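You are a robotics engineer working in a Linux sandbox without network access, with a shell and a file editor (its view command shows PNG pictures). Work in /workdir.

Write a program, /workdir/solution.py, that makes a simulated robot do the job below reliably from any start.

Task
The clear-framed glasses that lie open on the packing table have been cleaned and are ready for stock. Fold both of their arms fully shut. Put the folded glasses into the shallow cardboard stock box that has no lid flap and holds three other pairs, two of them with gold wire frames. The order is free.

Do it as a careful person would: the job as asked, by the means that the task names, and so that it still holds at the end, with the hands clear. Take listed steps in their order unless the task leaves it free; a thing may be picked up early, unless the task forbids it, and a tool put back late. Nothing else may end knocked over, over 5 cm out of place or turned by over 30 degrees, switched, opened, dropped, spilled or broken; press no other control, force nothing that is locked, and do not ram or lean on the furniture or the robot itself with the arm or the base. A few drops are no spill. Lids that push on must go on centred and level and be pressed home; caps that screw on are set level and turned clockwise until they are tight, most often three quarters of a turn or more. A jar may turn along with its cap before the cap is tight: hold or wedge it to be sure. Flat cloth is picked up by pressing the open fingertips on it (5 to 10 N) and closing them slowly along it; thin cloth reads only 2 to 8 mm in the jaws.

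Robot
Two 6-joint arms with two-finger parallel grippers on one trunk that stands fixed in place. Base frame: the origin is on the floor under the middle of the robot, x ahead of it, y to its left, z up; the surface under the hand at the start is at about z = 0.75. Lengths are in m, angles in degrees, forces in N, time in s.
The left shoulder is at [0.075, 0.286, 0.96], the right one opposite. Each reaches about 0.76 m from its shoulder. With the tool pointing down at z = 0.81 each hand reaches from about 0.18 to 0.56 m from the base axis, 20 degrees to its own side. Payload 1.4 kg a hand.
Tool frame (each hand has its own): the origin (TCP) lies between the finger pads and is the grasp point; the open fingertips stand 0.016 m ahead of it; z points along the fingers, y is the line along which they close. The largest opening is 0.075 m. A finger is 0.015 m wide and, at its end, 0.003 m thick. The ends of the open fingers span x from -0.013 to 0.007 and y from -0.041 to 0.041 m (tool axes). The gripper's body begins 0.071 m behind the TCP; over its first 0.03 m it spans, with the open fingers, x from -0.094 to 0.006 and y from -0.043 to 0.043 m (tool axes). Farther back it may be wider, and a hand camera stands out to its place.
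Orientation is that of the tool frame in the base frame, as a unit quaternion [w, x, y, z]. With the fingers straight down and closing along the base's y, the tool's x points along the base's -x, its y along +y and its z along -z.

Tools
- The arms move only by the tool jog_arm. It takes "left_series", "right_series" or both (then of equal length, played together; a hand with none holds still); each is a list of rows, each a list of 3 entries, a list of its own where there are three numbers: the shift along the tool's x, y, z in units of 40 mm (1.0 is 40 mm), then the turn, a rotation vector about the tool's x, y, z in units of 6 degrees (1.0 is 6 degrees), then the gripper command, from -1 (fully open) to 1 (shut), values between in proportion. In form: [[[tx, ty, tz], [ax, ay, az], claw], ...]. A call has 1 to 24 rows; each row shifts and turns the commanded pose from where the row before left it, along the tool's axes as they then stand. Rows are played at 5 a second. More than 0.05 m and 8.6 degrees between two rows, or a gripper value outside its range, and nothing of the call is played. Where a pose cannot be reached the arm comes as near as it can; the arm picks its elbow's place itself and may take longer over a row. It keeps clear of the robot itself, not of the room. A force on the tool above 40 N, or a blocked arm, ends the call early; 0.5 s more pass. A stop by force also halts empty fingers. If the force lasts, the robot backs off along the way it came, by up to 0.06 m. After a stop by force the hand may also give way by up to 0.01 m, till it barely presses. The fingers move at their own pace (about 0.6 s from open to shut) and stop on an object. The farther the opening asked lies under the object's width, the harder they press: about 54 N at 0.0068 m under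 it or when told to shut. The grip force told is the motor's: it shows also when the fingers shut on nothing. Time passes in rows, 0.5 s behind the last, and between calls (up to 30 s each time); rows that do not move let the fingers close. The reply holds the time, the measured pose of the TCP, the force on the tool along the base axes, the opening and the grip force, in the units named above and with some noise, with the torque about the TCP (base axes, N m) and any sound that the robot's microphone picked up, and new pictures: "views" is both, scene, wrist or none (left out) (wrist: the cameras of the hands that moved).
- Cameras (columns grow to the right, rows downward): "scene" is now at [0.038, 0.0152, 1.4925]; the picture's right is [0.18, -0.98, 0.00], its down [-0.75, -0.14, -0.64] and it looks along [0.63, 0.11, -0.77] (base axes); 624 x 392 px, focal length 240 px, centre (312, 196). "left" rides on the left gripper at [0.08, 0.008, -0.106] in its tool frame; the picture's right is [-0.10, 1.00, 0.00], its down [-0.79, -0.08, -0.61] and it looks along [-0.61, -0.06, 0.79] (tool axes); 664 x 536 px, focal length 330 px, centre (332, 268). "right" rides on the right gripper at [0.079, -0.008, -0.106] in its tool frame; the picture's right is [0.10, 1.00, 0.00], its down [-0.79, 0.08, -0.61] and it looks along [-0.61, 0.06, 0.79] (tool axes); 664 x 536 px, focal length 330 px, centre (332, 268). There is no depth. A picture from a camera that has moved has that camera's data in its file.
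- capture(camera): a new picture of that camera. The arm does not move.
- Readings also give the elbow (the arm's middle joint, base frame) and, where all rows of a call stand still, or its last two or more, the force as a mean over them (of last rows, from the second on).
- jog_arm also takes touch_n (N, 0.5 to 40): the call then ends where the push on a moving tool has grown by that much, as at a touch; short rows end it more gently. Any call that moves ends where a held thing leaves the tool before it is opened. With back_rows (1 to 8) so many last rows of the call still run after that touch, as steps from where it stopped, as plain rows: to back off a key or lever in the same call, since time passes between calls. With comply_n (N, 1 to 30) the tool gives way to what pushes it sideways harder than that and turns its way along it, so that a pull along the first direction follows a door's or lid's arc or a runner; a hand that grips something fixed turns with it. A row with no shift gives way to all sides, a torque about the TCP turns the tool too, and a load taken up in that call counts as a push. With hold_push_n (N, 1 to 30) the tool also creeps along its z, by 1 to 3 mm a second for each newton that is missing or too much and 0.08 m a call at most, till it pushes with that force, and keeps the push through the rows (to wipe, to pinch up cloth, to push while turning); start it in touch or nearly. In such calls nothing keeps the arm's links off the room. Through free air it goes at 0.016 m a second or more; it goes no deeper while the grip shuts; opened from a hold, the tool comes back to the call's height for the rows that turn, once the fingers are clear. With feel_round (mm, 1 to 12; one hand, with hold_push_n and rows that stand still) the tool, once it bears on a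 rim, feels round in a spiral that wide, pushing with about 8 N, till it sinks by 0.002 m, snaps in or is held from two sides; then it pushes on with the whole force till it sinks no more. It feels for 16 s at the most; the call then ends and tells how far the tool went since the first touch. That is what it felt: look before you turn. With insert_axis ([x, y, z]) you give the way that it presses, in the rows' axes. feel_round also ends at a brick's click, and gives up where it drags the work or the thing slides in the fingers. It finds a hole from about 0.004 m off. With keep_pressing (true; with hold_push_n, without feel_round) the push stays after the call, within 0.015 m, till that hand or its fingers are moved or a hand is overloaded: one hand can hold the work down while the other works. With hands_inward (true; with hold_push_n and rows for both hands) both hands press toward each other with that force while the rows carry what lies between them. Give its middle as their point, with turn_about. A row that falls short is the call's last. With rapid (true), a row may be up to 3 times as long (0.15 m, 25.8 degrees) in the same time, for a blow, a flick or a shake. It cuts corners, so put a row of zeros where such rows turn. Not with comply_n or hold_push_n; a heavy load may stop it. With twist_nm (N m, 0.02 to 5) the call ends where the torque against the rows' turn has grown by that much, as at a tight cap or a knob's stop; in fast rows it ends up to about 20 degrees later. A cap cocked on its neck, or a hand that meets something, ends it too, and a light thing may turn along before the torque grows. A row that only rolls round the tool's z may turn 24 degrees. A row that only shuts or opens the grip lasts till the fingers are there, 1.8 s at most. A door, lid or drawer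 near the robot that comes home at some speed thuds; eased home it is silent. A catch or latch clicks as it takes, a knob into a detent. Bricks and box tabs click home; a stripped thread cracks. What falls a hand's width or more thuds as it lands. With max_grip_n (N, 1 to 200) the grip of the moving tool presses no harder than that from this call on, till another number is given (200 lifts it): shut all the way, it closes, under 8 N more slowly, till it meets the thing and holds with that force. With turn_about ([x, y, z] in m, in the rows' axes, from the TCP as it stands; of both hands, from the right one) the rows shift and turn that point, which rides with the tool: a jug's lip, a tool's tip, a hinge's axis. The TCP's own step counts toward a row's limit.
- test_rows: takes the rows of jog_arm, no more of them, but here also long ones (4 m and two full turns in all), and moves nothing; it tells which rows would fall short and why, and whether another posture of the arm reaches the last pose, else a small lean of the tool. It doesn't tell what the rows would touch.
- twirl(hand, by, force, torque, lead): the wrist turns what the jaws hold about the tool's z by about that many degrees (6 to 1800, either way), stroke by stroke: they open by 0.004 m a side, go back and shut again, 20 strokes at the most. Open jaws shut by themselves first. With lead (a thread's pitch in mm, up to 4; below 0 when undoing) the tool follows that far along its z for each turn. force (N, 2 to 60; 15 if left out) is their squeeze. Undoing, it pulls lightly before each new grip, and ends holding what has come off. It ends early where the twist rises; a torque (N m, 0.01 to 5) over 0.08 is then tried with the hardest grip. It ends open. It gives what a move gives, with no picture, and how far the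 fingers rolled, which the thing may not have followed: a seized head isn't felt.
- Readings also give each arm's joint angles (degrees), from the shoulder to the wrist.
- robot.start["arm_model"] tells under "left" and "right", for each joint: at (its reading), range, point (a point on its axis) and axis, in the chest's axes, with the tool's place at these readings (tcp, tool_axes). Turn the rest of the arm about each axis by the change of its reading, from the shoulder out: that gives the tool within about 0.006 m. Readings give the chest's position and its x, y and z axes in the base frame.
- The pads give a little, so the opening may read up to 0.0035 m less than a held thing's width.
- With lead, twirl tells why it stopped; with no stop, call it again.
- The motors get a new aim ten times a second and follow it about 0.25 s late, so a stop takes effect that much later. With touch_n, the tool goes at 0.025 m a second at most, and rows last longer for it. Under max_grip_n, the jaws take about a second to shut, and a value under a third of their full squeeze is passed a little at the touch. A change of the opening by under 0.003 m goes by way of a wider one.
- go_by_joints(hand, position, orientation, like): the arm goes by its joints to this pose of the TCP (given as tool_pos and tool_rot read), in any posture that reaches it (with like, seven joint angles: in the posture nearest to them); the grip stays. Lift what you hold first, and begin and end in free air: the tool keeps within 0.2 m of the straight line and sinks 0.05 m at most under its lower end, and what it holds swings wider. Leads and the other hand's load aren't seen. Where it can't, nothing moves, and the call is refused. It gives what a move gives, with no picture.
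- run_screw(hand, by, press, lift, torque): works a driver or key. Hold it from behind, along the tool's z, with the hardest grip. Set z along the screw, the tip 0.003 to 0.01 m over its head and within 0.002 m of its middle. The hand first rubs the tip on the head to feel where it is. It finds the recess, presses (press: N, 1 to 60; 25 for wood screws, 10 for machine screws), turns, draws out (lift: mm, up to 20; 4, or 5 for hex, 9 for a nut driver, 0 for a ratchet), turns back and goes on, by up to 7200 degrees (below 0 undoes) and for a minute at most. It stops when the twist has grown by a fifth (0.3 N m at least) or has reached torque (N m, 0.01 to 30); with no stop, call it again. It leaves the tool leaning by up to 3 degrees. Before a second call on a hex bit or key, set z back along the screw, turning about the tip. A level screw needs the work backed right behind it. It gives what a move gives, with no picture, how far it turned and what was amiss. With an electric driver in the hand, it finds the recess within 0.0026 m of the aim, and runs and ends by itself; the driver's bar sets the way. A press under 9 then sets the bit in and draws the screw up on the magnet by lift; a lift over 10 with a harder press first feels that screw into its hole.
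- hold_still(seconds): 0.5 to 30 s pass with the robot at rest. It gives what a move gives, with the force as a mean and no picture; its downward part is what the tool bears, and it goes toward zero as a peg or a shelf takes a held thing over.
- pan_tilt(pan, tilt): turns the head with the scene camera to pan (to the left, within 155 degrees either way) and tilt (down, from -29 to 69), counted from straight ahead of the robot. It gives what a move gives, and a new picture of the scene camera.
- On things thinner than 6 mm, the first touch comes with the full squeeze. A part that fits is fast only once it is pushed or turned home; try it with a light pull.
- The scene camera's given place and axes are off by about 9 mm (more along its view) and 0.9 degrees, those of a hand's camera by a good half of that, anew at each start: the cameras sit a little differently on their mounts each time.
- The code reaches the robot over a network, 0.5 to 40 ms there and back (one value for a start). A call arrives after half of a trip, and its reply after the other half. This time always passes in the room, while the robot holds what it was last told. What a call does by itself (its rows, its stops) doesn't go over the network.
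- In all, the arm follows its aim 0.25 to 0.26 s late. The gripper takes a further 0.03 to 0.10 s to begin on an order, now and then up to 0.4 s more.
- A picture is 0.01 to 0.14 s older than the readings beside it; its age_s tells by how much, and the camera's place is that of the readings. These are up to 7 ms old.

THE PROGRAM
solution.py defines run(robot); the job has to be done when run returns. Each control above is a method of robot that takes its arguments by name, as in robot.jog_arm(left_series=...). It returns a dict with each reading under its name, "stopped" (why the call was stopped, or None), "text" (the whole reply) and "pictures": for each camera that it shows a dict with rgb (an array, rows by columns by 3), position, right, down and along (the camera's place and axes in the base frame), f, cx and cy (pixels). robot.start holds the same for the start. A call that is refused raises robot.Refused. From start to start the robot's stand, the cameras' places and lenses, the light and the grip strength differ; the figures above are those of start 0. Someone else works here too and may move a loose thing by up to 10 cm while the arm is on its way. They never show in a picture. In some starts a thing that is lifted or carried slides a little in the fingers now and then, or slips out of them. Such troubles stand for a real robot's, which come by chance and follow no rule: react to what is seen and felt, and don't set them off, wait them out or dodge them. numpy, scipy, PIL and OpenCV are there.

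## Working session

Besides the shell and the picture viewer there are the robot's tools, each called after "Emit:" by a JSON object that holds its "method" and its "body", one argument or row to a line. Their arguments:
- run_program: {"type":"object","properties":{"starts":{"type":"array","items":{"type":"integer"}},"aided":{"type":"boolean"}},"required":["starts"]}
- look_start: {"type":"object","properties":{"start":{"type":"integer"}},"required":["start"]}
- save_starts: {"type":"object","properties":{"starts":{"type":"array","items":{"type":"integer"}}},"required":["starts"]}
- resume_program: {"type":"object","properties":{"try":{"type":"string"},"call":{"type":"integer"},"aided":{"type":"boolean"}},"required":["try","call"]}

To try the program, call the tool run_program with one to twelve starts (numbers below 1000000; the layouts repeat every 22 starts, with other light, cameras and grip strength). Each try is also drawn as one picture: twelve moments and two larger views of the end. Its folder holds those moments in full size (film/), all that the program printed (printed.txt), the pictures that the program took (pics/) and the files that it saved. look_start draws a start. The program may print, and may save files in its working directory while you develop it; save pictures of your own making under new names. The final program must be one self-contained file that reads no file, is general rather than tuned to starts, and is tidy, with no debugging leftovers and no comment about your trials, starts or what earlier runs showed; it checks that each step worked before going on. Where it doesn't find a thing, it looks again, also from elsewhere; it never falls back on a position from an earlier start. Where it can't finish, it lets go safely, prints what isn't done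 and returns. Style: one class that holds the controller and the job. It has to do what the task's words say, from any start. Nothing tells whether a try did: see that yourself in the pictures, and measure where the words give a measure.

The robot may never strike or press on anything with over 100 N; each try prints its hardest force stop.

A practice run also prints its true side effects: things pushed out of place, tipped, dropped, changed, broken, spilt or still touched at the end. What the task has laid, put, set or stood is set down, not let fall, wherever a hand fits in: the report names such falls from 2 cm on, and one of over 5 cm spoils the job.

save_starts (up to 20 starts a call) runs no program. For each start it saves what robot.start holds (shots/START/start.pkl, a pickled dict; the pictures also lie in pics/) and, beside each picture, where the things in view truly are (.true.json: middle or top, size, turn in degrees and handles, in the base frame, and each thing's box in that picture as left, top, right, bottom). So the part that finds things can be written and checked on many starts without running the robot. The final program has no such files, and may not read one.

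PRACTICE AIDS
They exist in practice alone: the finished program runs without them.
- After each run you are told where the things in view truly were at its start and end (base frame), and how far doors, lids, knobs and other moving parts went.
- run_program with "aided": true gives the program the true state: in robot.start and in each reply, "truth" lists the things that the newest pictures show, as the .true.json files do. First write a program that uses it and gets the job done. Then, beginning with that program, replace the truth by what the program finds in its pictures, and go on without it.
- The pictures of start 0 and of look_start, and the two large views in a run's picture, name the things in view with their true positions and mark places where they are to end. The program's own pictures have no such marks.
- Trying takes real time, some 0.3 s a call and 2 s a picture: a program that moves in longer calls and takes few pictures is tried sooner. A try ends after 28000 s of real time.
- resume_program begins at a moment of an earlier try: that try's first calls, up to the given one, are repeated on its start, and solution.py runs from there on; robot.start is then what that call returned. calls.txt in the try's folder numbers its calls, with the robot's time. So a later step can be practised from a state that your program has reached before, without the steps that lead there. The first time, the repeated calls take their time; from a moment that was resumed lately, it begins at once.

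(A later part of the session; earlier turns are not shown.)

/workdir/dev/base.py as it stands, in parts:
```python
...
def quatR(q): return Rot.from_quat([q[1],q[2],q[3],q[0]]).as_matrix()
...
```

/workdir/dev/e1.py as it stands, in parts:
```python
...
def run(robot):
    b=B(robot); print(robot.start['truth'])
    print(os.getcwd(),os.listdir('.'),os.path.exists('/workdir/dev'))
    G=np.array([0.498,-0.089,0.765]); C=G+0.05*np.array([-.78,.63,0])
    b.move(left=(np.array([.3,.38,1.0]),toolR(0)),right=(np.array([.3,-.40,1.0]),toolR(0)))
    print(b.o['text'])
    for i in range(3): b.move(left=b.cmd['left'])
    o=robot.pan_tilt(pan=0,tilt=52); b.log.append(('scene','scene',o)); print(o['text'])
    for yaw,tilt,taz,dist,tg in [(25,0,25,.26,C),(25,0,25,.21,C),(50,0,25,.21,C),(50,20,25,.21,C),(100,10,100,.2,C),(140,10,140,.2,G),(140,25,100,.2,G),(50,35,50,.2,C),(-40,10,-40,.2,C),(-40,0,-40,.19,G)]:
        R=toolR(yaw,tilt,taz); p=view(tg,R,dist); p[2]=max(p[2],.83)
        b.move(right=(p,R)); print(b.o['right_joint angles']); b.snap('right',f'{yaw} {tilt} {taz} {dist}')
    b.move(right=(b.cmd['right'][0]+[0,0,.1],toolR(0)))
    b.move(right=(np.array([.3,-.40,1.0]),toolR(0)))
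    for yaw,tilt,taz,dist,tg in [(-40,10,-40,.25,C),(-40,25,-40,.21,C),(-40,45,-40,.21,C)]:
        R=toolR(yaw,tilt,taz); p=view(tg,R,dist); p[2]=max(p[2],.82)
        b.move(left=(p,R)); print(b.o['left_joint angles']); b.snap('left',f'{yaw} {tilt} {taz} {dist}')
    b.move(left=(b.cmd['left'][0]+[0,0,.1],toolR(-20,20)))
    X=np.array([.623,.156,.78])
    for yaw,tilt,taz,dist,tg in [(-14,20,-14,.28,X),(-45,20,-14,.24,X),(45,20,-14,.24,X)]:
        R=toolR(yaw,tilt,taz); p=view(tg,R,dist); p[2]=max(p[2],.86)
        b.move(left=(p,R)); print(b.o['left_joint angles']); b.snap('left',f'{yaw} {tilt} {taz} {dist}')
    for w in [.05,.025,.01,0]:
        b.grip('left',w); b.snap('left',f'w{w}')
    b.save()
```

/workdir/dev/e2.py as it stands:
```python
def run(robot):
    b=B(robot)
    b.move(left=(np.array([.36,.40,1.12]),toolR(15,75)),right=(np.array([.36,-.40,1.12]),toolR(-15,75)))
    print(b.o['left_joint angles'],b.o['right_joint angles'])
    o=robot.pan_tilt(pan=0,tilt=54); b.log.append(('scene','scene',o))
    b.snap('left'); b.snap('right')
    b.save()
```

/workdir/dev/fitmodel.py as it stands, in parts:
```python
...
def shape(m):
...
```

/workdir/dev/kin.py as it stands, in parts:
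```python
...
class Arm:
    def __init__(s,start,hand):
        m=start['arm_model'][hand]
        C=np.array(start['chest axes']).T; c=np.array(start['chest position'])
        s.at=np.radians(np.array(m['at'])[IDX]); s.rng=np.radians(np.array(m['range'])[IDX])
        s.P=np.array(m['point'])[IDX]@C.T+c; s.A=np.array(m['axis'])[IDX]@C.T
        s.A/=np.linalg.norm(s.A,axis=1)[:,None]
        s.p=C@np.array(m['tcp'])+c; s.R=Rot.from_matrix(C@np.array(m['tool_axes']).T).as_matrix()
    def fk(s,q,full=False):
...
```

```bash
cd /workdir; python3 -c "
import pickle,cv2,numpy as np
rows=[]
for s in [0,3]:
    L=pickle.load(open(f'runs/005_start{s}/log.pkl','rb'))
    ims=[o['pictures'][c]['rgb'][:,:,::-1] for t,c,o in L]
    rows.append(np.hstack([ims[0],ims[1][144:],ims[2][144:]]))
cv2.imwrite('tmp/a.png',np.vstack(rows))
import sys; sys.path.insert(0,'dev')
from base import quatR
for s in [0,1,2,3]:
    d=pickle.load(open(f'shots/{s}/start.pkl','rb'))
    for h in ['left','right']:
        p=d['pictures'][h];R=quatR(d[h+'_tool_rot'])
        print(h,R.T@(p['position']-d[h+'_tool_pos']),(R.T@np.c_[p['right'],p['down'],p['along']]).T.round(3).tolist())
"
```

```text
left [ 0.0774  0.0076 -0.1061] [[-0.096, 0.995, -0.0], [-0.786, -0.076, -0.614], [-0.612, -0.058, 0.789]]
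right [ 0.0806 -0.0085 -0.1066] [[0.099, 0.995, 0.001], [-0.786, 0.079, -0.613], [-0.61, 0.059, 0.79]]
left [ 0.0794  0.0065 -0.1058] [[-0.097, 0.995, 0.002], [-0.787, -0.076, -0.612], [-0.609, -0.061, 0.791]]
right [ 0.08   -0.0069 -0.1064] [[0.097, 0.995, 0.002], [-0.787, 0.078, -0.612], [-0.609, 0.058, 0.791]]
left [ 0.0816  0.0077 -0.106 ] [[-0.098, 0.995, 0.001], [-0.787, -0.077, -0.612], [-0.609, -0.061, 0.791]]
right [ 0.0784 -0.0069 -0.1066] [[0.097, 0.995, 0.0], [-0.787, 0.076, -0.613], [-0.61, 0.059, 0.79]]
left [ 0.078   0.0073 -0.1058] [[-0.099, 0.995, 0.0], [-0.787, -0.078, -0.612], [-0.609, -0.061, 0.791]]
right [ 0.0805 -0.0079 -0.1063] [[0.096, 0.995, 0.0], [-0.788, 0.076, -0.612], [-0.609, 0.059, 0.791]]
```

View /workdir/tmp/a.png

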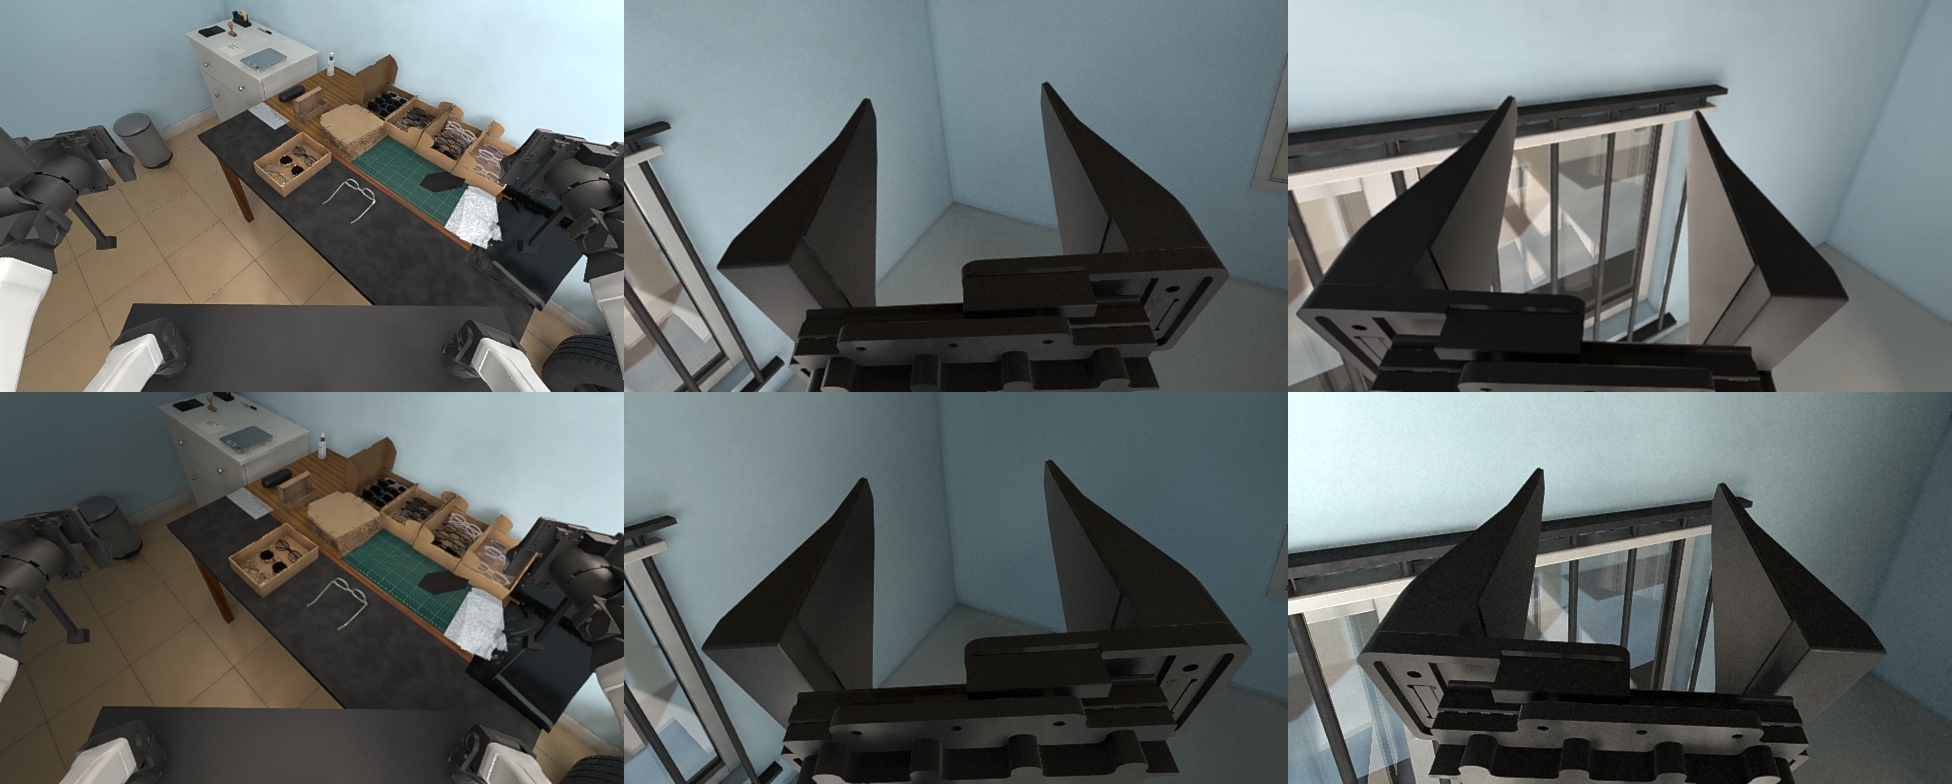

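```bash
cd /workdir; python3 -c "
import pickle,cv2,numpy as np,sys
sys.path.insert(0,'dev')
from base import quatR
for s in [0,1,3]:
    L=pickle.load(open(f'runs/005_start{s}/log.pkl','rb'))
    o=L[0][2]
    for k,h in [(1,'left'),(2,'right')]:
        p=L[k][2]['pictures'][h];R=quatR(o[h+'_tool_rot'])
        print(h,R.T@(p['position']-o[h+'_tool_pos']),(R.T@np.c_[p['right'],p['down'],p['along']]).T.round(3).tolist())
    g=L[1][2]['pictures']['left']['rgb'][...,2].astype('f4')
    g=cv2.resize(g,None,fx=4,fy=4,interpolation=cv2.INTER_LINEAR)
    for u0 in (240,425):
        W=g[200*4:330*4,(u0-70)*4:(u0+70)*4]; bg=np.median(W[:40]); fg=np.percentile(W,8)
        m=W<(bg+fg)/2*0.95
        top=np.where(m.any(1))[0][0]; uu=np.where(m[top+4])[0].mean()
        print(' apex',uu/4+u0-70,top/4+200,[(dv,round((np.where(m[top+dv*4])[0][0]-uu)/4,1),round((np.where(m[top+dv*4])[0][-1]-uu)/4,1)) for dv in (2,5,10,20,30,40,50)])
"
```

```text
left [ 0.0792  0.0074 -0.1046] [[-0.097, 0.995, 0.001], [-0.786, -0.076, -0.613], [-0.61, -0.061, 0.79]]
right [ 0.0795 -0.0087 -0.1074] [[0.098, 0.995, -0.002], [-0.787, 0.076, -0.612], [-0.609, 0.061, 0.791]]
 apex 242.625 242.5 [(2, np.float64(-3.9), np.float64(3.6)), (5, np.float64(-5.9), np.float64(4.6)), (10, np.float64(-9.4), np.float64(6.1)), (20, np.float64(-16.4), np.float64(8.9)), (30, np.float64(-23.1), np.float64(9.4)), (40, np.float64(-30.6), np.float64(9.6)), (50, np.float64(-40.1), np.float64(9.9))]
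 apex 422.25 226.0 [(2, np.float64(-4.0), np.float64(3.2)), (5, np.float64(-4.0), np.float64(5.8)), (10, np.float64(-4.2), np.float64(9.8)), (20, np.float64(-5.0), np.float64(17.8)), (30, np.float64(-4.0), np.float64(25.8)), (40, np.float64(-2.8), np.float64(35.0)), (50, np.float64(-1.5), np.float64(47.8))]
left [ 0.08    0.0066 -0.1065] [[-0.096, 0.995, -0.0], [-0.787, -0.076, -0.612], [-0.609, -0.059, 0.791]]
right [ 0.0796 -0.0069 -0.1069] [[0.099, 0.995, 0.001], [-0.787, 0.079, -0.612], [-0.609, 0.06, 0.791]]
 apex 241.25 229.25 [(2, np.float64(-4.0), np.float64(4.2)), (5, np.float64(-6.2), np.float64(5.2)), (10, np.float64(-10.0), np.float64(6.5)), (20, np.float64(-17.2), np.float64(9.5)), (30, np.float64(-25.0), np.float64(10.2)), (40, np.float64(-32.2), np.float64(10.5)), (50, np.float64(-42.2), np.float64(11.0))]
 apex 440.625 212.25 [(2, np.float64(-4.1), np.float64(3.4)), (5, np.float64(-2.6), np.float64(6.4)), (10, np.float64(-0.1), np.float64(11.1)), (20, np.float64(5.1), np.float64(20.9)), (30, np.float64(11.6), np.float64(30.4)), (40, np.float64(18.1), np.float64(40.6)), (50, np.float64(24.4), np.float64(54.1))]
left [ 0.0795  0.0066 -0.1049] [[-0.097, 0.995, 0.002], [-0.787, -0.076, -0.612], [-0.609, -0.061, 0.791]]
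right [ 0.0797 -0.0082 -0.1075] [[0.096, 0.995, 0.002], [-0.788, 0.077, -0.61], [-0.608, 0.057, 0.792]]
 apex 239.375 229.5 [(2, np.float64(-3.9), np.float64(3.6)), (5, np.float64(-6.1), np.float64(4.6)), (10, np.float64(-9.9), np.float64(6.4)), (20, np.float64(-17.1), np.float64(9.1)), (30, np.float64(-24.9), np.float64(10.1)), (40, np.float64(-32.4), np.float64(10.1)), (50, np.float64(-43.1), np.float64(10.4))]
 apex 426.0 212.0 [(2, np.float64(-4.2), np.float64(3.5)), (5, np.float64(-4.5), np.float64(6.0)), (10, np.float64(-4.8), np.float64(10.5)), (20, np.float64(-5.5), np.float64(19.5)), (30, np.float64(-4.8), np.float64(28.5)), (40, np.float64(-3.5), np.float64(39.8)), (50, np.float64(-2.5), np.float64(54.0))]
```

```bash
cd /workdir; cat > dev/core.py <<'EOF'
"""Fold the clear-framed glasses and put them into the open stock box."""
from collections import namedtuple

import cv2
import numpy as np
from scipy.ndimage import map_coordinates
from scipy.spatial.transform import Rotation

HANDS = ("left", "right")
TABLE_Z = 0.75
UP = np.array([0.0, 0.0, 1.0])
JAW_SPAN = 0.075
JOINTS = [0, 1, 3, 4, 5, 6]

# Hand cameras: place and axes (right, down, along) in the left tool's frame; the right one is its mirror image.
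CAMERA_PLACE = np.array([0.0795, 0.0077, -0.106])
CAMERA_AXES = np.array([[-0.097, 0.995, 0.0], [-0.787, -0.077, -0.612], [-0.609, -0.060, 0.791]])
# The open fingers in the left hand's picture: each apex in the tool frame, and the outline below it in pixels.
FINGER_APEX = np.array([[0.002, -0.0385, 0.016], [0.002, 0.0385, 0.016]])
FINGER_OUTLINE = (
    [(-32, 40), (-24, 30), (-17, 20), (-9.7, 10), (-3.2, 1), (0, 0), (3.4, 1.3), (6.3, 10), (9.2, 20), (10, 30)],
    [(-4.4, 30), (-5.2, 20), (-4.5, 10), (-3.8, 1.3), (0, 0), (2.7, 1), (10.2, 10), (18.7, 20), (27, 30), (37, 40)])

# The glasses' own frame: origin between the hinges, x from the left hinge to the right one,
# y back along the open arms, z along the hinge pins toward the lower edge of the lenses.
HINGE_X = 0.0673
SIDES = np.array([-1, 1])
SHUT = np.array([85.0, 88.0])
RIM = 1e-3 * np.array([
    [59.5, -6.4, 12.7], [56.8, -6.7, 21.9], [51.3, -7.3, 29.5], [43.4, -8.0, 34.1], [34.5, -8.7, 35.7],
    [25.6, -9.2, 34.4], [17.8, -9.6, 29.4], [12.7, -9.7, 21.7], [9.6, -9.8, 12.7], [9.9, -9.8, 2.5],
    [16.4, -9.6, -5.5], [26.1, -9.2, -7.7], [34.5, -8.7, -7.5], [43.1, -8.1, -8.1], [52.7, -7.2, -5.5],
    [58.8, -6.5, 2.6], [59.5, -6.4, 12.7]])
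BRIDGE = 1e-3 * np.array([[-6, -10.7, 3.7], [-2, -10.7, 2.8], [2, -10.7, 2.8], [6, -10.7, 3.7]])
TEMPLE = 1e-3 * np.array([[0.5, 6, 0], [0.3, 69, 0], [-0.1, 81, 0.2], [-0.7, 93, 2.7], [-1.1, 105, 8.0],
                          [-1.4, 117, 16.0], [-1.6, 128, 25.5]])

Pose = namedtuple("Pose", "p R")
Camera = namedtuple("Camera", "rgb p R f centre")
Sighting = namedtuple("Sighting", "pose folds support")


class Trouble(Exception):
    """A step could not be done."""


def turn(axis, degrees):
    return Rotation.from_rotvec(np.radians(degrees) * np.asarray(axis, float)).as_matrix()


def heading(degrees):
    return np.array([np.cos(np.radians(degrees)), np.sin(np.radians(degrees)), 0.0])


def azimuth(vector):
    return float(np.degrees(np.arctan2(vector[1], vector[0])))


def wrap(degrees):
    return (degrees + 180.0) % 360.0 - 180.0


def rotvec(R):
    return Rotation.from_matrix(R).as_rotvec()


def pointing(yaw, lean=0.0, toward=None):
    """Tool axes with the fingers down and the camera facing `yaw`, then leant so that the tips point `toward`."""
    toward = yaw if toward is None else toward
    return turn(heading(toward - 90), lean) @ turn(UP, yaw) @ np.diag([-1.0, 1.0, -1.0])


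def apply(pose, points):
    return np.asarray(points) @ pose.R.T + pose.p


def compose(a, b):
    return Pose(apply(a, b.p), a.R @ b.R)


def inverse(pose):
    return Pose(-pose.R.T @ pose.p, pose.R.T)


def shifted(pose, by):
    return Pose(pose.p + by, pose.R)


def resample(line, count):
    """Evenly spaced points on a polyline, and its direction at each."""
    line = np.asarray(line, float)
    run_ = np.r_[0, np.cumsum(np.linalg.norm(np.diff(line, axis=0), axis=1))]
    at = (np.arange(2 * count + 1) / (2 * count)) * run_[-1]
    dense = np.stack([np.interp(at, run_, column) for column in line.T], axis=1)
    along = dense[2::2] - dense[:-2:2]
    return dense[1::2], along / np.linalg.norm(along, axis=1, keepdims=True)


def project(camera, points):
    local = (np.asarray(points) - camera.p) @ camera.R
    return camera.f * local[..., :2] / np.maximum(local[..., 2:], 0.01) + camera.centre


def back_project(camera, pixels, height):
    pixels = np.asarray(pixels, float)
    rays = np.concatenate([(pixels - camera.centre) / camera.f, np.ones(pixels.shape[:-1] + (1,))], -1) @ camera.R.T
    return camera.p + rays * (height - camera.p[2]) / np.minimum(rays[..., 2:], -1e-3)


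def sample(image, pixels, order=1):
    return map_coordinates(image, [pixels[..., 1], pixels[..., 0]], order=order)


def temple_points(points, side, fold, origin=1.0):
    """Points of an arm of the glasses, folded by so many degrees, in the glasses' frame."""
    return (np.asarray(points) @ turn(UP, fold).T + [origin * HINGE_X, 0, 0]) * [side, 1, 1]


FRONT_POINTS, FRONT_ALONG = (np.vstack(part) for part in zip(
    resample(RIM * [-1, 1, 1], 28), resample(RIM, 28), resample(BRIDGE, 3)))
TEMPLE_POINTS, TEMPLE_ALONG = resample(TEMPLE, 24)
PART = np.r_[np.zeros(len(FRONT_POINTS), int), np.ones(24, int), np.full(24, 2)]


def wire(folds):
    """The whole wire model: points and directions."""
    points = [temple_points(TEMPLE_POINTS, side, fold) for side, fold in zip(SIDES, folds)]
    along = [temple_points(TEMPLE_ALONG, side, fold, 0.0) for side, fold in zip(SIDES, folds)]
    return np.vstack([FRONT_POINTS] + points), np.vstack([FRONT_ALONG] + along)


# How the glasses can rest on a table: height of their origin, and their axes at zero yaw.
RESTS = {
    "standing": Pose(np.array([0, 0, 0.0085]), turn([1, 0, 0], -5.8)),
}


def pale_lines(camera, distance):
    """0..1 where something thin is paler than its surroundings, smoothed to peak along its middle."""
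    scale = camera.f / distance
    grey = np.log(cv2.GaussianBlur(camera.rgb.min(axis=2).astype(np.float32), (0, 0), 0.6) + 12.0)
    size = 2 * int(round(0.007 * scale)) + 3
    rise = cv2.morphologyEx(grey, cv2.MORPH_TOPHAT, cv2.getStructuringElement(cv2.MORPH_ELLIPSE, (size, size)))
    return cv2.GaussianBlur(np.clip((rise - 0.14) / 0.3, 0, 1), (0, 0), max(0.0013 * scale, 0.5))


def fit_glasses(camera, lines, pose, folds, spread=(0.012, 5.0, 8.0), reaches=(7, 5, 3.5, 2.5, 2)):
    """Pull the wire model onto the pale lines. `spread` is the doubt in place (m), axes and folds (degrees)."""
    doubt = np.repeat(spread, (3, 3, 2))
    scale = camera.f / np.linalg.norm(pose.p - camera.p)

    def model(x):
        change = x * doubt
        moved = Pose(pose.p + change[:3], Rotation.from_rotvec(np.radians(change[3:6])).as_matrix() @ pose.R)
        return moved, np.asarray(folds) + change[6:]

    def pixels(x):
        moved, angles = model(x)
        return project(camera, apply(moved, wire(angles)[0]))

    x = np.zeros(8)
    for reach in reaches:
        moved, angles = model(x)
        points, along = wire(angles)
        at = project(camera, apply(moved, points))
        tangent = project(camera, apply(moved, points + 1e-3 * along)) - at
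        normal = tangent[:, ::-1] * [-1, 1] / (np.linalg.norm(tangent, axis=1, keepdims=True) + 1e-9)
        steps = np.linspace(-1, 1, 41) * max(reach * 1e-3 * scale, 1.5)
        profile = sample(lines, at[:, None] + normal[:, None] * steps[:, None])
        peak = (profile[:, 1:-1] >= profile[:, :-2]) & (profile[:, 1:-1] > profile[:, 2:]) & (profile[:, 1:-1] > 0.3)
        offset = steps[1:-1][np.where(peak, np.abs(steps[1:-1]), np.inf).argmin(axis=1)]
        close = np.linalg.norm(at[:, None] - at, axis=2) < 0.0048 * scale
        merged = (close & (np.linalg.norm(points[:, None] - points, axis=2) > 0.009)).any(axis=1)
        usable = peak.any(axis=1) * np.where(merged, 0.1, 1.0)
        target = at + normal * offset[:, None]
        noise = max(0.00025 * reach * scale, 0.4)
        for _ in range(3):
            now = pixels(x)
            miss = ((now - target) * normal).sum(axis=1)
            slope = np.stack([((pixels(x + 0.01 * e) - now) * normal).sum(axis=1) / 0.01 for e in np.eye(8)], axis=1)
            weight = usable / (noise ** 2 + miss ** 2) / 4
            x -= np.linalg.solve(slope.T @ (weight[:, None] * slope) + np.eye(8), slope.T @ (weight * miss) + x)
    seen = sample(lines, pixels(x)) > 0.4
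    return Sighting(*model(x), np.array([seen[PART == part].mean() for part in range(3)]))


def search_glasses(camera, lines, places, yaws, rest, fold_choices, keep=4):
    """Try the glasses resting at each place and yaw, with each fold of either arm, and fit the best few."""
    scale = camera.f / np.linalg.norm(places.mean(axis=0) - camera.p)
    size = 2 * int(round(0.002 * scale)) + 1
    wide = cv2.GaussianBlur(cv2.dilate(lines, np.ones((size, size))), (0, 0), max(0.002 * scale, 0.6))
    wide -= cv2.GaussianBlur(wide, (0, 0), 0.012 * scale)
    places = places + rest.p
    temples = np.array([[temple_points(TEMPLE_POINTS[2::3], side, fold) for fold in fold_choices] for side in SIDES])
    found = []
    for yaw in yaws:
        R = turn(UP, yaw) @ rest.R
        front = sample(wide, project(camera, places[:, None] + FRONT_POINTS[::2] @ R.T), 0).mean(axis=1)
        best = np.argsort(-front)[:40]
        arms = sample(wide, project(camera, places[best, None, None, None] + temples @ R.T), 0).mean(axis=3)
        score = front[best] + 0.5 * arms.max(axis=2).sum(axis=1)
        i = score.argmax()
        found.append((score[i], Pose(places[best[i]], R), np.asarray(fold_choices, float)[arms[i].argmax(axis=1)]))
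    found.sort(key=lambda entry: -entry[0])
    return [entry[1:] for entry in found[:keep]]


def grid(centre, half, step):
    offsets = np.arange(-half, half + step / 2, step)
    x, y = np.meshgrid(centre[0] + offsets, centre[1] + offsets)
    return np.stack([x.ravel(), y.ravel(), np.full(x.size, centre[2])], axis=1)


class Job:
    def __init__(self, robot):
        self.robot = robot
        self.reply = robot.start
        self.aim = {hand: self.tool(hand) for hand in HANDS}
        self.opening = {hand: min(self.reply[hand + "_width"], JAW_SPAN) for hand in HANDS}
        self.mount = {}
        for hand, mirror in zip(HANDS, (1, -1)):
            flip = np.array([1, mirror, 1])
            axes = (CAMERA_AXES * flip).T * [mirror, 1, 1]
            self.mount[hand] = Pose(CAMERA_PLACE * flip, Rotation.from_matrix(axes).as_matrix())

    # ---------------------------------------------------------------- the arms

    def tool(self, hand):
        w, x, y, z = self.reply[hand + "_tool_rot"]
        return Pose(np.array(self.reply[hand + "_tool_pos"]), Rotation.from_quat([x, y, z, w]).as_matrix())

    def joints(self, hand):
        return np.array(self.reply[hand + "_joint angles"])[JOINTS]

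    def forward(self, hand, joints):
        """The tool's pose at these joint angles, with each joint's point and axis."""
        arm = self.robot.start["arm_model"][hand]
        link = Pose(np.array(self.robot.start["chest position"]), np.array(self.robot.start["chest axes"]).T)
        points, axes = [], []
        for index, angle in zip(JOINTS, joints):
            point, axis = np.array(arm["point"][index]), np.array(arm["axis"][index])
            points.append(apply(link, point))
            axes.append(link.R @ axis)
            R = turn(axis, angle - arm["at"][index])
            link = compose(link, Pose(point - R @ point, R))
        return compose(link, Pose(np.array(arm["tcp"]), np.array(arm["tool_axes"]).T)), np.array(points), np.array(axes)

    def solve(self, hand, pose, joints=None, margin=3.0):
        """Joint angles that give this pose and keep a margin to the limits, or None."""
        limits = np.array(self.robot.start["arm_model"][hand]["range"])[JOINTS] + [margin, -margin]
        limits[2, 0] = max(limits[2, 0], 19.0 + margin)
        joints = self.joints(hand) if joints is None else joints
        for _ in range(40):
            joints = np.clip(joints, limits[:, 0], limits[:, 1])
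            now, points, axes = self.forward(hand, joints)
            miss = np.r_[pose.p - now.p, 0.2 * rotvec(pose.R @ now.R.T)]
            if np.linalg.norm(miss) < 3e-4:
                return joints
            slope = np.vstack([np.cross(axes, now.p - points).T, 0.2 * axes.T])
            step = np.degrees(slope.T @ np.linalg.solve(slope @ slope.T + 1e-4 * np.eye(6), miss))
            joints = joints + step * min(1.0, 20.0 / np.abs(step).max())
        return None

    @staticmethod
    def between(start, goal, step):
        spin = rotvec(goal.R @ start.R.T)
        count = int(max(np.linalg.norm(goal.p - start.p) / step, np.degrees(np.linalg.norm(spin)) / min(8, 400 * step))) + 1
        return [Pose(start.p + (goal.p - start.p) * k, Rotation.from_rotvec(spin * k).as_matrix() @ start.R)
                for k in np.arange(1, count + 1) / count]

    def plan(self, hand, waypoints, step):
        """Row-sized poses through the waypoints; where the arm would fall short, the fingers lean outward more."""
        path, last = [], self.aim[hand]
        for goal in waypoints:
            path += self.between(last, goal, step)
            last = goal
        joints = self.joints(hand)
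        for pose in path:
            joints = self.solve(hand, pose, joints, margin=0.5)
            if joints is None:
                raise Trouble(f"the {hand} hand cannot reach {np.round(pose.p, 3)}")
        return path

    def send(self, paths, **options):
        """Play paths of poses, one per hand. Returns why the arms stopped early, or None."""
        length = max(len(path) for path in paths.values())
        for first in range(0, length, 24):
            series = {}
            for hand, path in paths.items():
                rows = series[hand + "_series"] = []
                for index in range(first, min(first + 24, length)):
                    goal = path[min(index, len(path) - 1)]
                    step = compose(inverse(self.aim[hand]), goal)
                    claw = float(np.clip(1 - 2 * self.opening[hand] / JAW_SPAN, -1, 1))
                    rows.append([(step.p / 0.04).tolist(), (np.degrees(rotvec(step.R)) / 6).tolist(), claw])
                    self.aim[hand] = goal
            self.reply = self.robot.jog_arm(**series, **options)
            if self.reply["stopped"]:
                for hand in paths:
                    self.aim[hand] = self.tool(hand)
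                return self.reply["stopped"]
        return None

    def move(self, hand, *waypoints, step=0.03, **options):
        return self.send({hand: self.plan(hand, waypoints, step)}, **options)

    def settle(self, hand, goal, tolerance=0.0015, rounds=4):
        """Lead the command past the goal until the soft joints have come there."""
        for _ in range(rounds):
            miss = goal.p - self.tool(hand).p
            if np.linalg.norm(miss) < tolerance:
                break
            self.move(hand, shifted(self.aim[hand], 0.8 * miss))

    def jaws(self, hand, opening, force=200):
        self.opening[hand] = opening
        self.send({hand: [self.aim[hand]]}, max_grip_n=force)
        return self.reply[hand + "_width"]

    # ---------------------------------------------------------------- the cameras

    @staticmethod
    def camera(picture, pose=None):
        pose = pose or Pose(np.array(picture["position"]), np.c_[picture["right"], picture["down"], picture["along"]])
        return Camera(np.asarray(picture["rgb"]), pose.p, pose.R, picture["f"],
                      np.array([picture["cx"], picture["cy"]]) - 0.5)

    def look(self, name):
        if name == "scene":
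            return self.camera(self.robot.capture(camera=name)["pictures"][name])
        self.reply = self.robot.hold_still(seconds=0.5)
        picture = self.robot.capture(camera=name)["pictures"][name]
        return self.camera(picture, compose(self.tool(name), self.mount[name]))

    def calibrate(self, hand, picture):
        """Correct where the camera sits on the hand from where it shows the open fingertips."""
        mirror = 1 if hand == "left" else -1
        camera = self.camera(picture, self.mount[hand])
        colour = np.log(cv2.GaussianBlur(camera.rgb.astype(np.float32), (0, 0), 0.7) + 10.0)
        apexes, found = FINGER_APEX * [1, mirror, 1], []
        for apex, outline in zip(apexes, FINGER_OUTLINE):
            points, along = resample(np.array(outline) * [mirror, 1], 40)
            normal = 1.5 * along[:, ::-1] * [-1, 1]
            best = project(camera, apex)
            for half, step in ((32, 1.0), (1.5, 0.25)):
                spots = grid([*best, 0], half, step)[:, None, :2] + points
                edge = np.linalg.norm([sample(plane, spots + normal) - sample(plane, spots - normal)
                                       for plane in colour.transpose(2, 0, 1)], axis=0)
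                score = np.sqrt(edge).mean(axis=1)
                best = (spots - points)[score.argmax(), 0]
            if (edge[score.argmax()] > 0.15).mean() < 0.8:
                return False
            found.append(best)
        place = camera.p
        for _ in range(4):
            now = project(camera._replace(p=place), apexes).ravel()
            slope = np.stack([project(camera._replace(p=place + 1e-4 * e), apexes).ravel() - now for e in np.eye(3)], 1)
            miss = np.ravel(found) - now
            place = place + 1e-4 * np.linalg.lstsq(slope, miss, rcond=None)[0]
        if np.linalg.norm(place - camera.p) > 0.015 or np.abs(miss).max() > 2.5:
            return False
        self.mount[hand] = Pose(place, camera.R)
        return True
EOF
cat > dev/t1.py <<'EOF'
import sys,pickle,time,json; sys.path.insert(0,'/workdir/dev')
from core import *
np.set_printoptions(precision=4,suppress=True,linewidth=160)
class R: pass
sh={h:[] for h in HANDS}
for s in range(26):
    r=R(); r.start=pickle.load(open(f'shots/{s}/start.pkl','rb')); j=Job(r)
    for h in HANDS:
        p0=j.mount[h].p; ok=j.calibrate(h,r.start['pictures'][h])
        if ok: sh[h].append(j.mount[h].p-p0)
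        if s in(0,1,3):
            print(s,h,ok,1e3*(j.mount[h].p-p0),end=' | ')
            j2=Job(r);L=pickle.load(open(f'runs/005_start{s}/log.pkl','rb'))
            print(j2.calibrate(h,L[1+HANDS.index(h)][2]['pictures'][h]),1e3*(j2.mount[h].p-p0))
for h in HANDS: print(h,len(sh[h]),1e3*np.mean(sh[h],0),1e3*np.std(sh[h],0))
for s in (0,1,3):
    L=pickle.load(open(f'runs/005_start{s}/log.pkl','rb'));o=L[0][2]
    cam=Job.camera(o['pictures']['scene']);t=time.time()
    lines=pale_lines(cam,0.9)
    P=grid([.5,-.1,TABLE_Z],.3,.005)
    c=search_glasses(cam,lines,P,range(0,360,6),RESTS['standing'],np.arange(0,90,6))
    for pose,folds in c:
        f=fit_glasses(cam,lines,pose,folds,(0.005,3,6))
        print(s,f.pose.p,azimuth(f.pose.R[:,0]),f.folds,f.support)
    print(time.time()-t,[t['centre'] for t in o['truth'] if t['name']=='clear glasses'])
cv2.imwrite('tmp/a.png',cv2.resize(lines*255,None,fx=2,fy=2))
EOF
python3 dev/t1.py
```

```text
0 left False [0. 0. 0.] | True [-2.5444  0.0969  1.7688]
0 right False [0. 0. 0.] | False [0. 0. 0.]
1 left False [0. 0. 0.] | False [0. 0. 0.]
1 right False [0. 0. 0.] | True [ 1.3383 -0.8845 -7.0773]
3 left False [0. 0. 0.] | True [-10.2902  -0.6795   2.7396]
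3 right False [0. 0. 0.] | True [-6.9376 -4.3176  2.1288]
left 5 [-4.3846 -0.7462  2.3334] [1.9726 1.3128 3.719 ]
right 8 [-4.5838  1.0392  2.7482] [3.2208 2.5751 4.4914]
0 [ 0.5837 -0.1773  0.7598] 50.388951670665264 [2.8731 0.323 ] [1. 1. 1.]
0 [ 0.5836 -0.1771  0.7599] 52.11725970196767 [ 4.4212 -1.0749] [1. 1. 1.]
0 [ 0.5815 -0.1767  0.7626] 48.55792035577718 [1.2951 1.9444] [1. 1. 1.]
0 [ 0.5748 -0.098   0.758 ] 146.2764641731023 [ 4.626  -0.4258] [0.6949 0.7917 0.125 ]
1.4432947635650635 [[0.568, -0.16, 0.773]]
1 [ 0.5792 -0.0955  0.7598] 50.73973834126121 [3.0813 1.1301] [1. 1. 1.]
1 [ 0.5798 -0.0958  0.7587] 51.85715900088074 [ 4.5161 -0.3765] [1. 1. 1.]
1 [ 0.5772 -0.0954  0.7622] 49.702519627486495 [2.5171 1.7737] [1. 1. 1.]
1 [ 0.5803 -0.0961  0.7579] 52.99068618870421 [ 5.8022 -1.5648] [1. 1. 1.]
1.5183825492858887 [[0.568, -0.089, 0.773]]
3 [ 0.5432 -0.1189  0.7584] 49.508521113036494 [2.7529 0.8414] [1. 1. 1.]
3 [ 0.5433 -0.1189  0.7581] 50.42698458405283 [3.8154 0.1863] [1. 1. 1.]
3 [ 0.541  -0.1183  0.7616] 48.38644070821751 [1.7603 1.8531] [1. 1. 1.]
3 [ 0.5454 -0.0467  0.763 ] 142.64058011623266 [12.0015 12.4702] [0.5085 0.7917 0.0833]
1.5552575588226318 [[0.533, -0.124, 0.773]][ WARN:0@7.085] global loadsave.cpp:1063 imwrite_ Unsupported depth image for selected encoder is fallbacked to CV_8U.
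```

View /workdir/tmp/a.png

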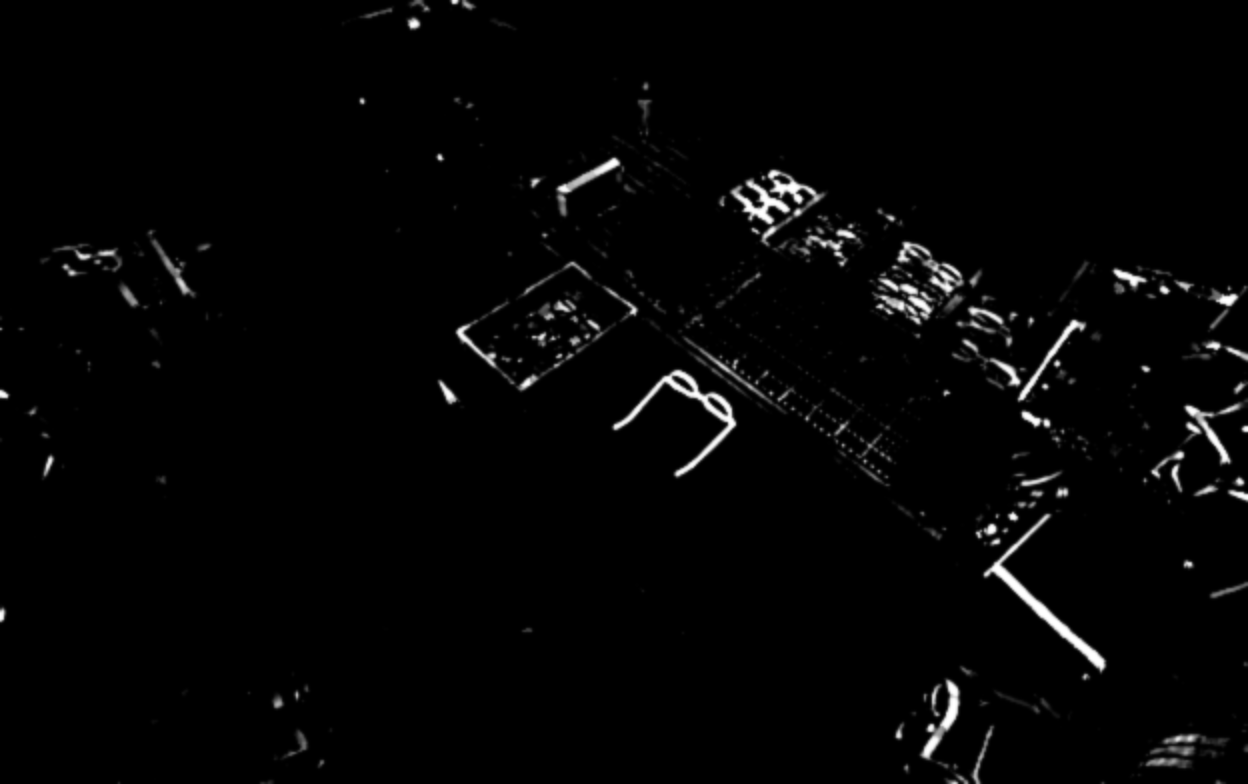

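```bash
cd /workdir; cat > dev/dbg.py <<'EOF'


import pickle
np.set_printoptions(precision=4, suppress=True, linewidth=170)


class Dev(Job):
    def __init__(self, robot):
        super().__init__(robot)
        self.n = 0; self.log = []; self.truth = robot.start.get("truth")

    def look(self, name):
        if name != "scene":
            self.reply = self.robot.hold_still(seconds=0.5)
        o = self.robot.capture(camera=name); self.truth = o.get("truth")
        cam = self.camera(o["pictures"][name], None if name == "scene" else compose(self.tool(name), self.mount[name]))
        self.n += 1
        pickle.dump((name, tuple(cam), {k: v for k, v in self.reply.items() if k != "pictures"}, self.truth), open(f"v{self.n:02d}.pkl", "wb"))
        return cam

    def tr(self):
        if not self.truth: return ""
        out = []
        for t in self.truth:
            if t["name"] == "clear glasses": out.append(f"G{t['centre']} y{t['yaw']} t{t['tilt']}")
        g = [t for t in self.truth if t["name"] == "clear glasses"]
        for n in ("left temple arm", "right temple arm"):
            c = [t for t in self.truth if t["name"] == n and (not g or 0.06 < np.linalg.norm(np.array(t["pivot"]) - g[0]["centre"]) < 0.075)]
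            if c: out.append(f"{n[0]}={c[0]['now']}")
        return " ".join(out)

    def show(self, cam, s, tag=""):
        im = cam.rgb[:, :, ::-1].copy()
        for u in project(cam, apply(s.pose, wire(s.folds)[0])):
            cv2.circle(im, tuple(np.round(np.clip(u, -999, 999) * 8).astype(int)), 6, (0, 0, 255), -1, cv2.LINE_AA, 3)
        cv2.putText(im, f"{self.n} {tag}", (5, 20), 0, .6, (0, 255, 255), 2)
        cv2.imwrite(f"o{self.n:02d}.png", im)
        print(f"[{self.n}] t{self.reply['t']} {tag} p{s.pose.p} yaw {azimuth(s.pose.R[:,0]):.1f} z{s.pose.R[:,2].round(2)} folds{s.folds.round(1)} sup{s.support.round(2)} | {self.tr()}")

    def state(self, h, goal=None, tag=""):
        goal = goal or self.aim[h]; t = self.tool(h)
        print(f"   {tag} {h} p{t.p} err{(1e3*(t.p-goal.p)).round(1)} {np.degrees(rotvec(t.R@goal.R.T)).round(1)} F{self.reply[h+'_force']} w{self.reply[h+'_width']} g{self.reply[h+'_grasp_force']} {self.reply['stopped'] or ''}")

    def prep(self):
        for k, (yl, yr, lean) in enumerate(((15, 15, 62), (30, 30, 75), (0, 0, 45))):
            self.send({"left": self.plan("left", [Pose(np.array([.36, .40, 1.12]), pointing(yl, lean))], .04),
                       "right": self.plan("right", [Pose(np.array([.36, -.40, 1.12]), pointing(yr, lean))], .04)})
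            ok = [self.calibrate(h, self.robot.capture(camera=h)["pictures"][h]) for h in HANDS]
            print("calib", ok, [self.mount[h].p for h in HANDS])
            if all(ok): break
        self.robot.pan_tilt(pan=0, tilt=54)
        cam = self.look("scene"); lines = pale_lines(cam, .9)
        c = search_glasses(cam, lines, grid([.5, -.1, TABLE_Z], .25, .005), range(0, 360, 6), RESTS["standing"], np.arange(0, 90, 6), 1)
        s = fit_glasses(cam, lines, *c[0], (.003, 2, 6)); self.show(cam, s, "scene")
        return s

    def sight(self, h, s, wide=False, tag="", spread=(0.012, 5.0, 8.0)):
        cam = self.look(h); lines = pale_lines(cam, np.linalg.norm(s.pose.p - cam.p))
        c = [(s.pose, s.folds)]
        if wide:
            yaw = azimuth(s.pose.R[:, 0])
            c += search_glasses(cam, lines, grid([*s.pose.p[:2], TABLE_Z], .06, .003), yaw + np.arange(-16, 17, 4), RESTS["standing"], np.arange(0, 90, 4))
        s = max((fit_glasses(cam, lines, *k, spread) for k in c), key=lambda f: f.support @ [2, 1, 1])
        s = fit_glasses(cam, lines, s.pose, s.folds, spread, (3, 2, 2))
        self.show(cam, s, h + " " + tag)
        return s
EOF
cat > dev/e3.py <<'EOF'


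def run(robot):
    j = Dev(robot); s = j.prep()
    yaw = azimuth(s.pose.R[:, 0]); flat = Pose(s.pose.p, turn(UP, yaw))
    R = pointing(-90, 25)
    j.opening["left"] = 0.075
    j.move("left", compose(flat, Pose(np.array([0, .09, .10]), R)))
    s = j.sight("left", s, True)
    flat = Pose(s.pose.p, s.pose.R @ RESTS["standing"].R.T)
    j.jaws("left", 0.0, 10)
    def at(fold, h, off=0.0, r=.112):
        tip = temple_points([off, r, 0], 1, fold); tip[2] = h - .0085
        return compose(flat, Pose(tip - R @ [0.003, 0, .016], R))
    for h in (.04, .02):
        g = at(-10, h); j.move("left", g, step=.015); j.state("left", g)
        for i in range(3):
            j.settle("left", g, 0.0005, 1); j.state("left", g)
        s = j.sight("left", s); flat = Pose(s.pose.p, s.pose.R @ RESTS["standing"].R.T)
    g = at(-10, .005); j.move("left", g, step=.005); j.settle("left", g); j.state("left", g)
    lead = j.aim["left"].p - g.p
    for a in range(0, 91, 15):
        j.move("left", *[shifted(at(b, .005), lead) for b in (a - 10, a - 5, a)], step=.005); j.state("left", at(a, .005))
        s = j.sight("left", s._replace(folds=np.array([s.folds[0], a])))
    j.move("left", shifted(j.aim["left"], [0, 0, .06]))
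    j.sight("left", s)
EOF
cat dev/core.py dev/dbg.py dev/e3.py > solution.py
cat > dev/mont.py <<'EOF'
import sys,glob,cv2,numpy as np
d=sys.argv[1]; ids=sys.argv[2].split(',') if len(sys.argv)>2 and sys.argv[2]!='all' else None
cols=int(sys.argv[3]) if len(sys.argv)>3 else 4
box=[int(v) for v in sys.argv[4].split(',')] if len(sys.argv)>4 else (82,0,500,380)
fs=sorted(glob.glob(d+'/o*.png')) if ids is None else [f'{d}/o{int(i):02d}.png' if i.isdigit() else f'{d}/pics/{i}.png' for i in ids]
ims=[]
for f in fs:
    im=cv2.imread(f); x,y,w,h=box; c=im[y:y+h,x:x+w].copy(); cv2.putText(c,f.split('/')[-1][:-4],(3,h-6),0,.5,(0,255,0),1); ims.append(c)
while len(ims)%cols: ims.append(0*ims[0])
cv2.imwrite('/workdir/tmp/a.png',np.vstack([np.hstack(ims[i:i+cols]) for i in range(0,len(ims),cols)]))
EOF
```

```text
(no output)
```

Emit:
{"method": "run_program", "body": {
  "starts": [2],
  "aided": true
}}

```text
start 2: the program crashed; ended at 46 s after 46 calls; force stops 0; side effects: none; picture: runs/006_start2/film.png
truly, at the start (base frame, m): right temple arm middle [0.489, 0.003, 0.758], turned to 0.5 degrees (shut 88.0, open 0.0); left temple arm middle [0.406, -0.093, 0.757], turned to 4.0 degrees (shut 85.0, open 0.0); clear glasses middle [0.498, -0.089, 0.773], turned -129.0 degrees; left stock box top [0.623, 0.156, 0.753], turned -135.0 degrees; gold wire glasses middle [0.565, 0.214, 0.766], turned -133.0 degrees; left temple arm middle [0.57, 0.204, 0.755], turned to 85.0 degrees (shut 85.0, open 0.0); right temple arm middle [0.576, 0.212, 0.761], turned to 87.6 degrees (shut 88.0, open 0.0); gold pilot sunglasses middle [0.615, 0.165, 0.766], turned -137.0 degrees; left stock box middle [0.623, 0.156, 0.779], turned -135.0 degrees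; clear plastic bag middle [0.406, -0.458, 0.753], its own corners [[0.356, -0.358, 0.755], [0.298, -0.429, 0.751], [0.461, -0.562, 0.751], [0.519, -0.491, 0.755]], 100% lying open; clear plastic bag middle [0.388, -0.479, 0.758], its own corners [[0.327, -0.385, 0.759], [0.277, -0.462, 0.762], [0.452, -0.576, 0.753], [0.503, -0.5, 0.759]], 100% lying open; clear plastic bag middle [0.39, -0.48, 0.755], its own corners [[0.316, -0.397, 0.754], [0.28, -0.48, 0.764], [0.47, -0.566, 0.753], [0.507, -0.482, 0.759]], 100% lying open; cutting mat middle [0.597, -0.335, 0.751], turned -135.0 degrees; black lens cloth middle [0.55, -0.411, 0.754], its own corners [[0.536, -0.321, 0.752], [0.557, -0.398, 0.753], [0.553, -0.494, 0.769], [0.558, -0.417, 0.753]], 73% lying open; brown oval glasses middle [0.664, 0.115, 0.766], turned -135.0 degrees; clear plastic bag middle [0.412, -0.508, 0.761], its own corners [[0.329, -0.434, 0.761], [0.302, -0.521, 0.765], [0.501, -0.584, 0.761], [0.529, -0.497, 0.762]], 100% lying open
truly, at the end (base frame, m): right temple arm middle [0.457, -0.026, 0.758], turned to 7.8 degrees (shut 88.0, open 0.0); left temple arm middle [0.424, -0.14, 0.757], turned to 4.1 degrees (shut 85.0, open 0.0); clear glasses middle [0.505, -0.098, 0.773], turned -105.0 degrees; left stock box top [0.623, 0.156, 0.753], turned -135.0 degrees; cutting mat middle [0.597, -0.335, 0.751], turned -135.0 degrees; corner tab middle [0.712, -0.052, 0.804], turned to 0.0 degrees (shut 0.0, open 90.0); corner tab middle [0.714, -0.051, 0.807], turned to 5.0 degrees (shut 0.0, open 90.0); left temple arm middle [0.668, 0.106, 0.755], turned to 85.0 degrees (shut 85.0, open 0.0); brown oval glasses middle [0.664, 0.115, 0.766], turned -135.0 degrees; box near end wall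 middle [0.749, -0.022, 0.803], turned to 0.0 degrees (shut 0.0, open 90.0); left stock box middle [0.623, 0.156, 0.779], turned -135.0 degrees; right temple arm middle [0.674, 0.113, 0.761], turned to 87.6 degrees (shut 88.0, open 0.0); box near end wall middle [0.751, -0.021, 0.806], turned to 3.0 degrees (shut 0.0, open 90.0); gold pilot sunglasses middle [0.615, 0.165, 0.766], turned -137.0 degrees; black lens cloth middle [0.55, -0.411, 0.754], its own corners [[0.536, -0.321, 0.752], [0.557, -0.398, 0.753], [0.553, -0.494, 0.769], [0.558, -0.417, 0.753]], 73% lying open; box front wall middle [0.772, -0.129, 0.804], turned to 0.0 degrees (shut 0.0, open 90.0)
truly, parts that move: right temple arm turns from 88 (shut) to 0 (open) degrees: 0.5 at the start, 0.5 to 0.5 on the way, 0.5 at the end; left temple arm turns from 85 (shut) to 0 (open) degrees: 4 at the start, 4 to 4 on the way, 4 at the end; left temple arm turns from 85 (shut) to 0 (open) degrees: 85 at the start, 85 to 85 on the way, 85 at the end; right temple arm turns from 88 (shut) to 0 (open) degrees: 87.6 at the start, 87.6 to 87.6 on the way, 87.6 at the end; right temple arm turns from 88 (shut) to 0 (open) degrees: 0.5 at the start, 0.5 to 0.5 on the way, 0.5 at the end; left temple arm turns from 85 (shut) to 0 (open) degrees: 4 at the start, 4 to 4 on the way, 4 at the end; right stock box flap turns from 90 (shut) to 0 (open) degrees: -3 at the start, -3 to -3 on the way, -3 at the end; left temple arm turns from 85 (shut) to 0 (open) degrees: 85 at the start, 85 to 85 on the way, 85 at the end
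7 0.7719] err[-1.3 -0.   0.6] [0.  0.3 0.1] F[-4.7, 2.8, 1.8] w0.0 g0.0 
    left p[0.4559 0.0327 0.7726] err[ 4.3 -2.2  1.9] [-0.2 -0.1 -0.1] F[0.5, 1.2, 0.7] w0.0 g0.0 
[5] t31.9 left  p[ 0.4953 -0.0885  0.7502] yaw 51.2 z[-0.06  0.01  1.  ] folds[3.5 0. ] sup[0.51 0.96 0.  ] | G[0.498, -0.089, 0.773] y-129.0 t84 l=4.1 r=3.0
    left p[0.4384 0.0091 0.7718] err[ 2.6 -1.2  2.4] [-0.3 -0.1 -0.2] F[-0.8, 1.8, -0.3] w0.0 g0.1 
[6] t34.7 left  p[ 0.4982 -0.0947  0.7493] yaw 56.4 z[-0.06 -0.01  1.  ] folds[-3.7 13.9] sup[0.12 0.67 0.88] | G[0.501, -0.094, 0.773] y-116.0 t84 l=4.1 r=5.5
    left p[ 0.4299 -0.0191  0.7694] err[ 2.9 -1.6  1.8] [-0.5 -0.3 -0.2] F[-6.4, 4.9, 1.8] w0.0 g0.1 
[7] t37.6 left  p[ 0.4966 -0.0964  0.7519] yaw 60.5 z[-0.11 -0.01  0.99] folds[-14.7  22.5] sup[0.29 0.5  1.  ] | G[0.505, -0.098, 0.773] y-105.0 t84 l=4.1 r=7.5
    left p[ 0.4291 -0.0479  0.7669] err[ 3.4 -1.3  1.4] [-0.5 -0.2 -0. ] F[-3.5, 3.1, -0.4] w0.0 g0.0 
[8] t40.4 left  p[ 0.5102 -0.1015  0.7513] yaw 63.4 z[-0.09  0.02  1.  ] folds[-10.9  45. ] sup[0.41 0.67 0.04] | G[0.505, -0.098, 0.773] y-105.0 t84 l=4.1 r=7.8
    left p[ 0.4355 -0.077   0.765 ] err[ 3.6 -1.9  1.7] [-0.5 -0.2 -0. ] F[-4.4, 4.2, 1.1] w0.0 g0.0 
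[9] t43.3 left  p[ 0.5091 -0.1017  0.7563] yaw 67.5 z[-0.05 -0.05  1.  ] folds[-1.3 61.9] sup[0.61 0.92 0.25] | G[0.505, -0.098, 0.773] y-105.0 t84 l=4.1 r=7.8
    left p[ 0.4477 -0.1036  0.7653] err[ 2.3 -2.7  4.2] [-0.4 -0.1 -0.2] F[-6.9, 7.5, 0.2] w0.0 g0.1 
[10] t46.1 left  p[ 0.507  -0.1013  0.7598] yaw 73.9 z[-0.1  -0.05  0.99] folds[ 2.  75.9] sup[0.75 0.88 0.29] | G[0.505, -0.098, 0.773] y-105.0 t84 l=4.1 r=7.8
Traceback (most recent call last):
  File "solution.py", line 452, in run
    j.move("left", *[shifted(at(b, .005), lead) for b in (a - 10, a - 5, a)], step=.005); j.state("left", at(a, .005))
    ~~~~~~^^^^^^^^^^^^^^^^^^^^^^^^^^^^^^^^^^^^^^^^^^^^^^^^^^^^^^^^^^^^^^^^^^^^^^^^^^^^^^
  File "solution.py", line 305, in move
    return self.send({hand: self.plan(hand, waypoints, step)}, **options)
                            ~~~~~~~~~^^^^^^^^^^^^^^^^^^^^^^^
  File "solution.py", line 281, in plan
    raise Trouble(f"the {hand} hand cannot reach {np.round(pose.p, 3)}")
<run_path>.Trouble: the left hand cannot reach [ 0.464 -0.12   0.757]
```

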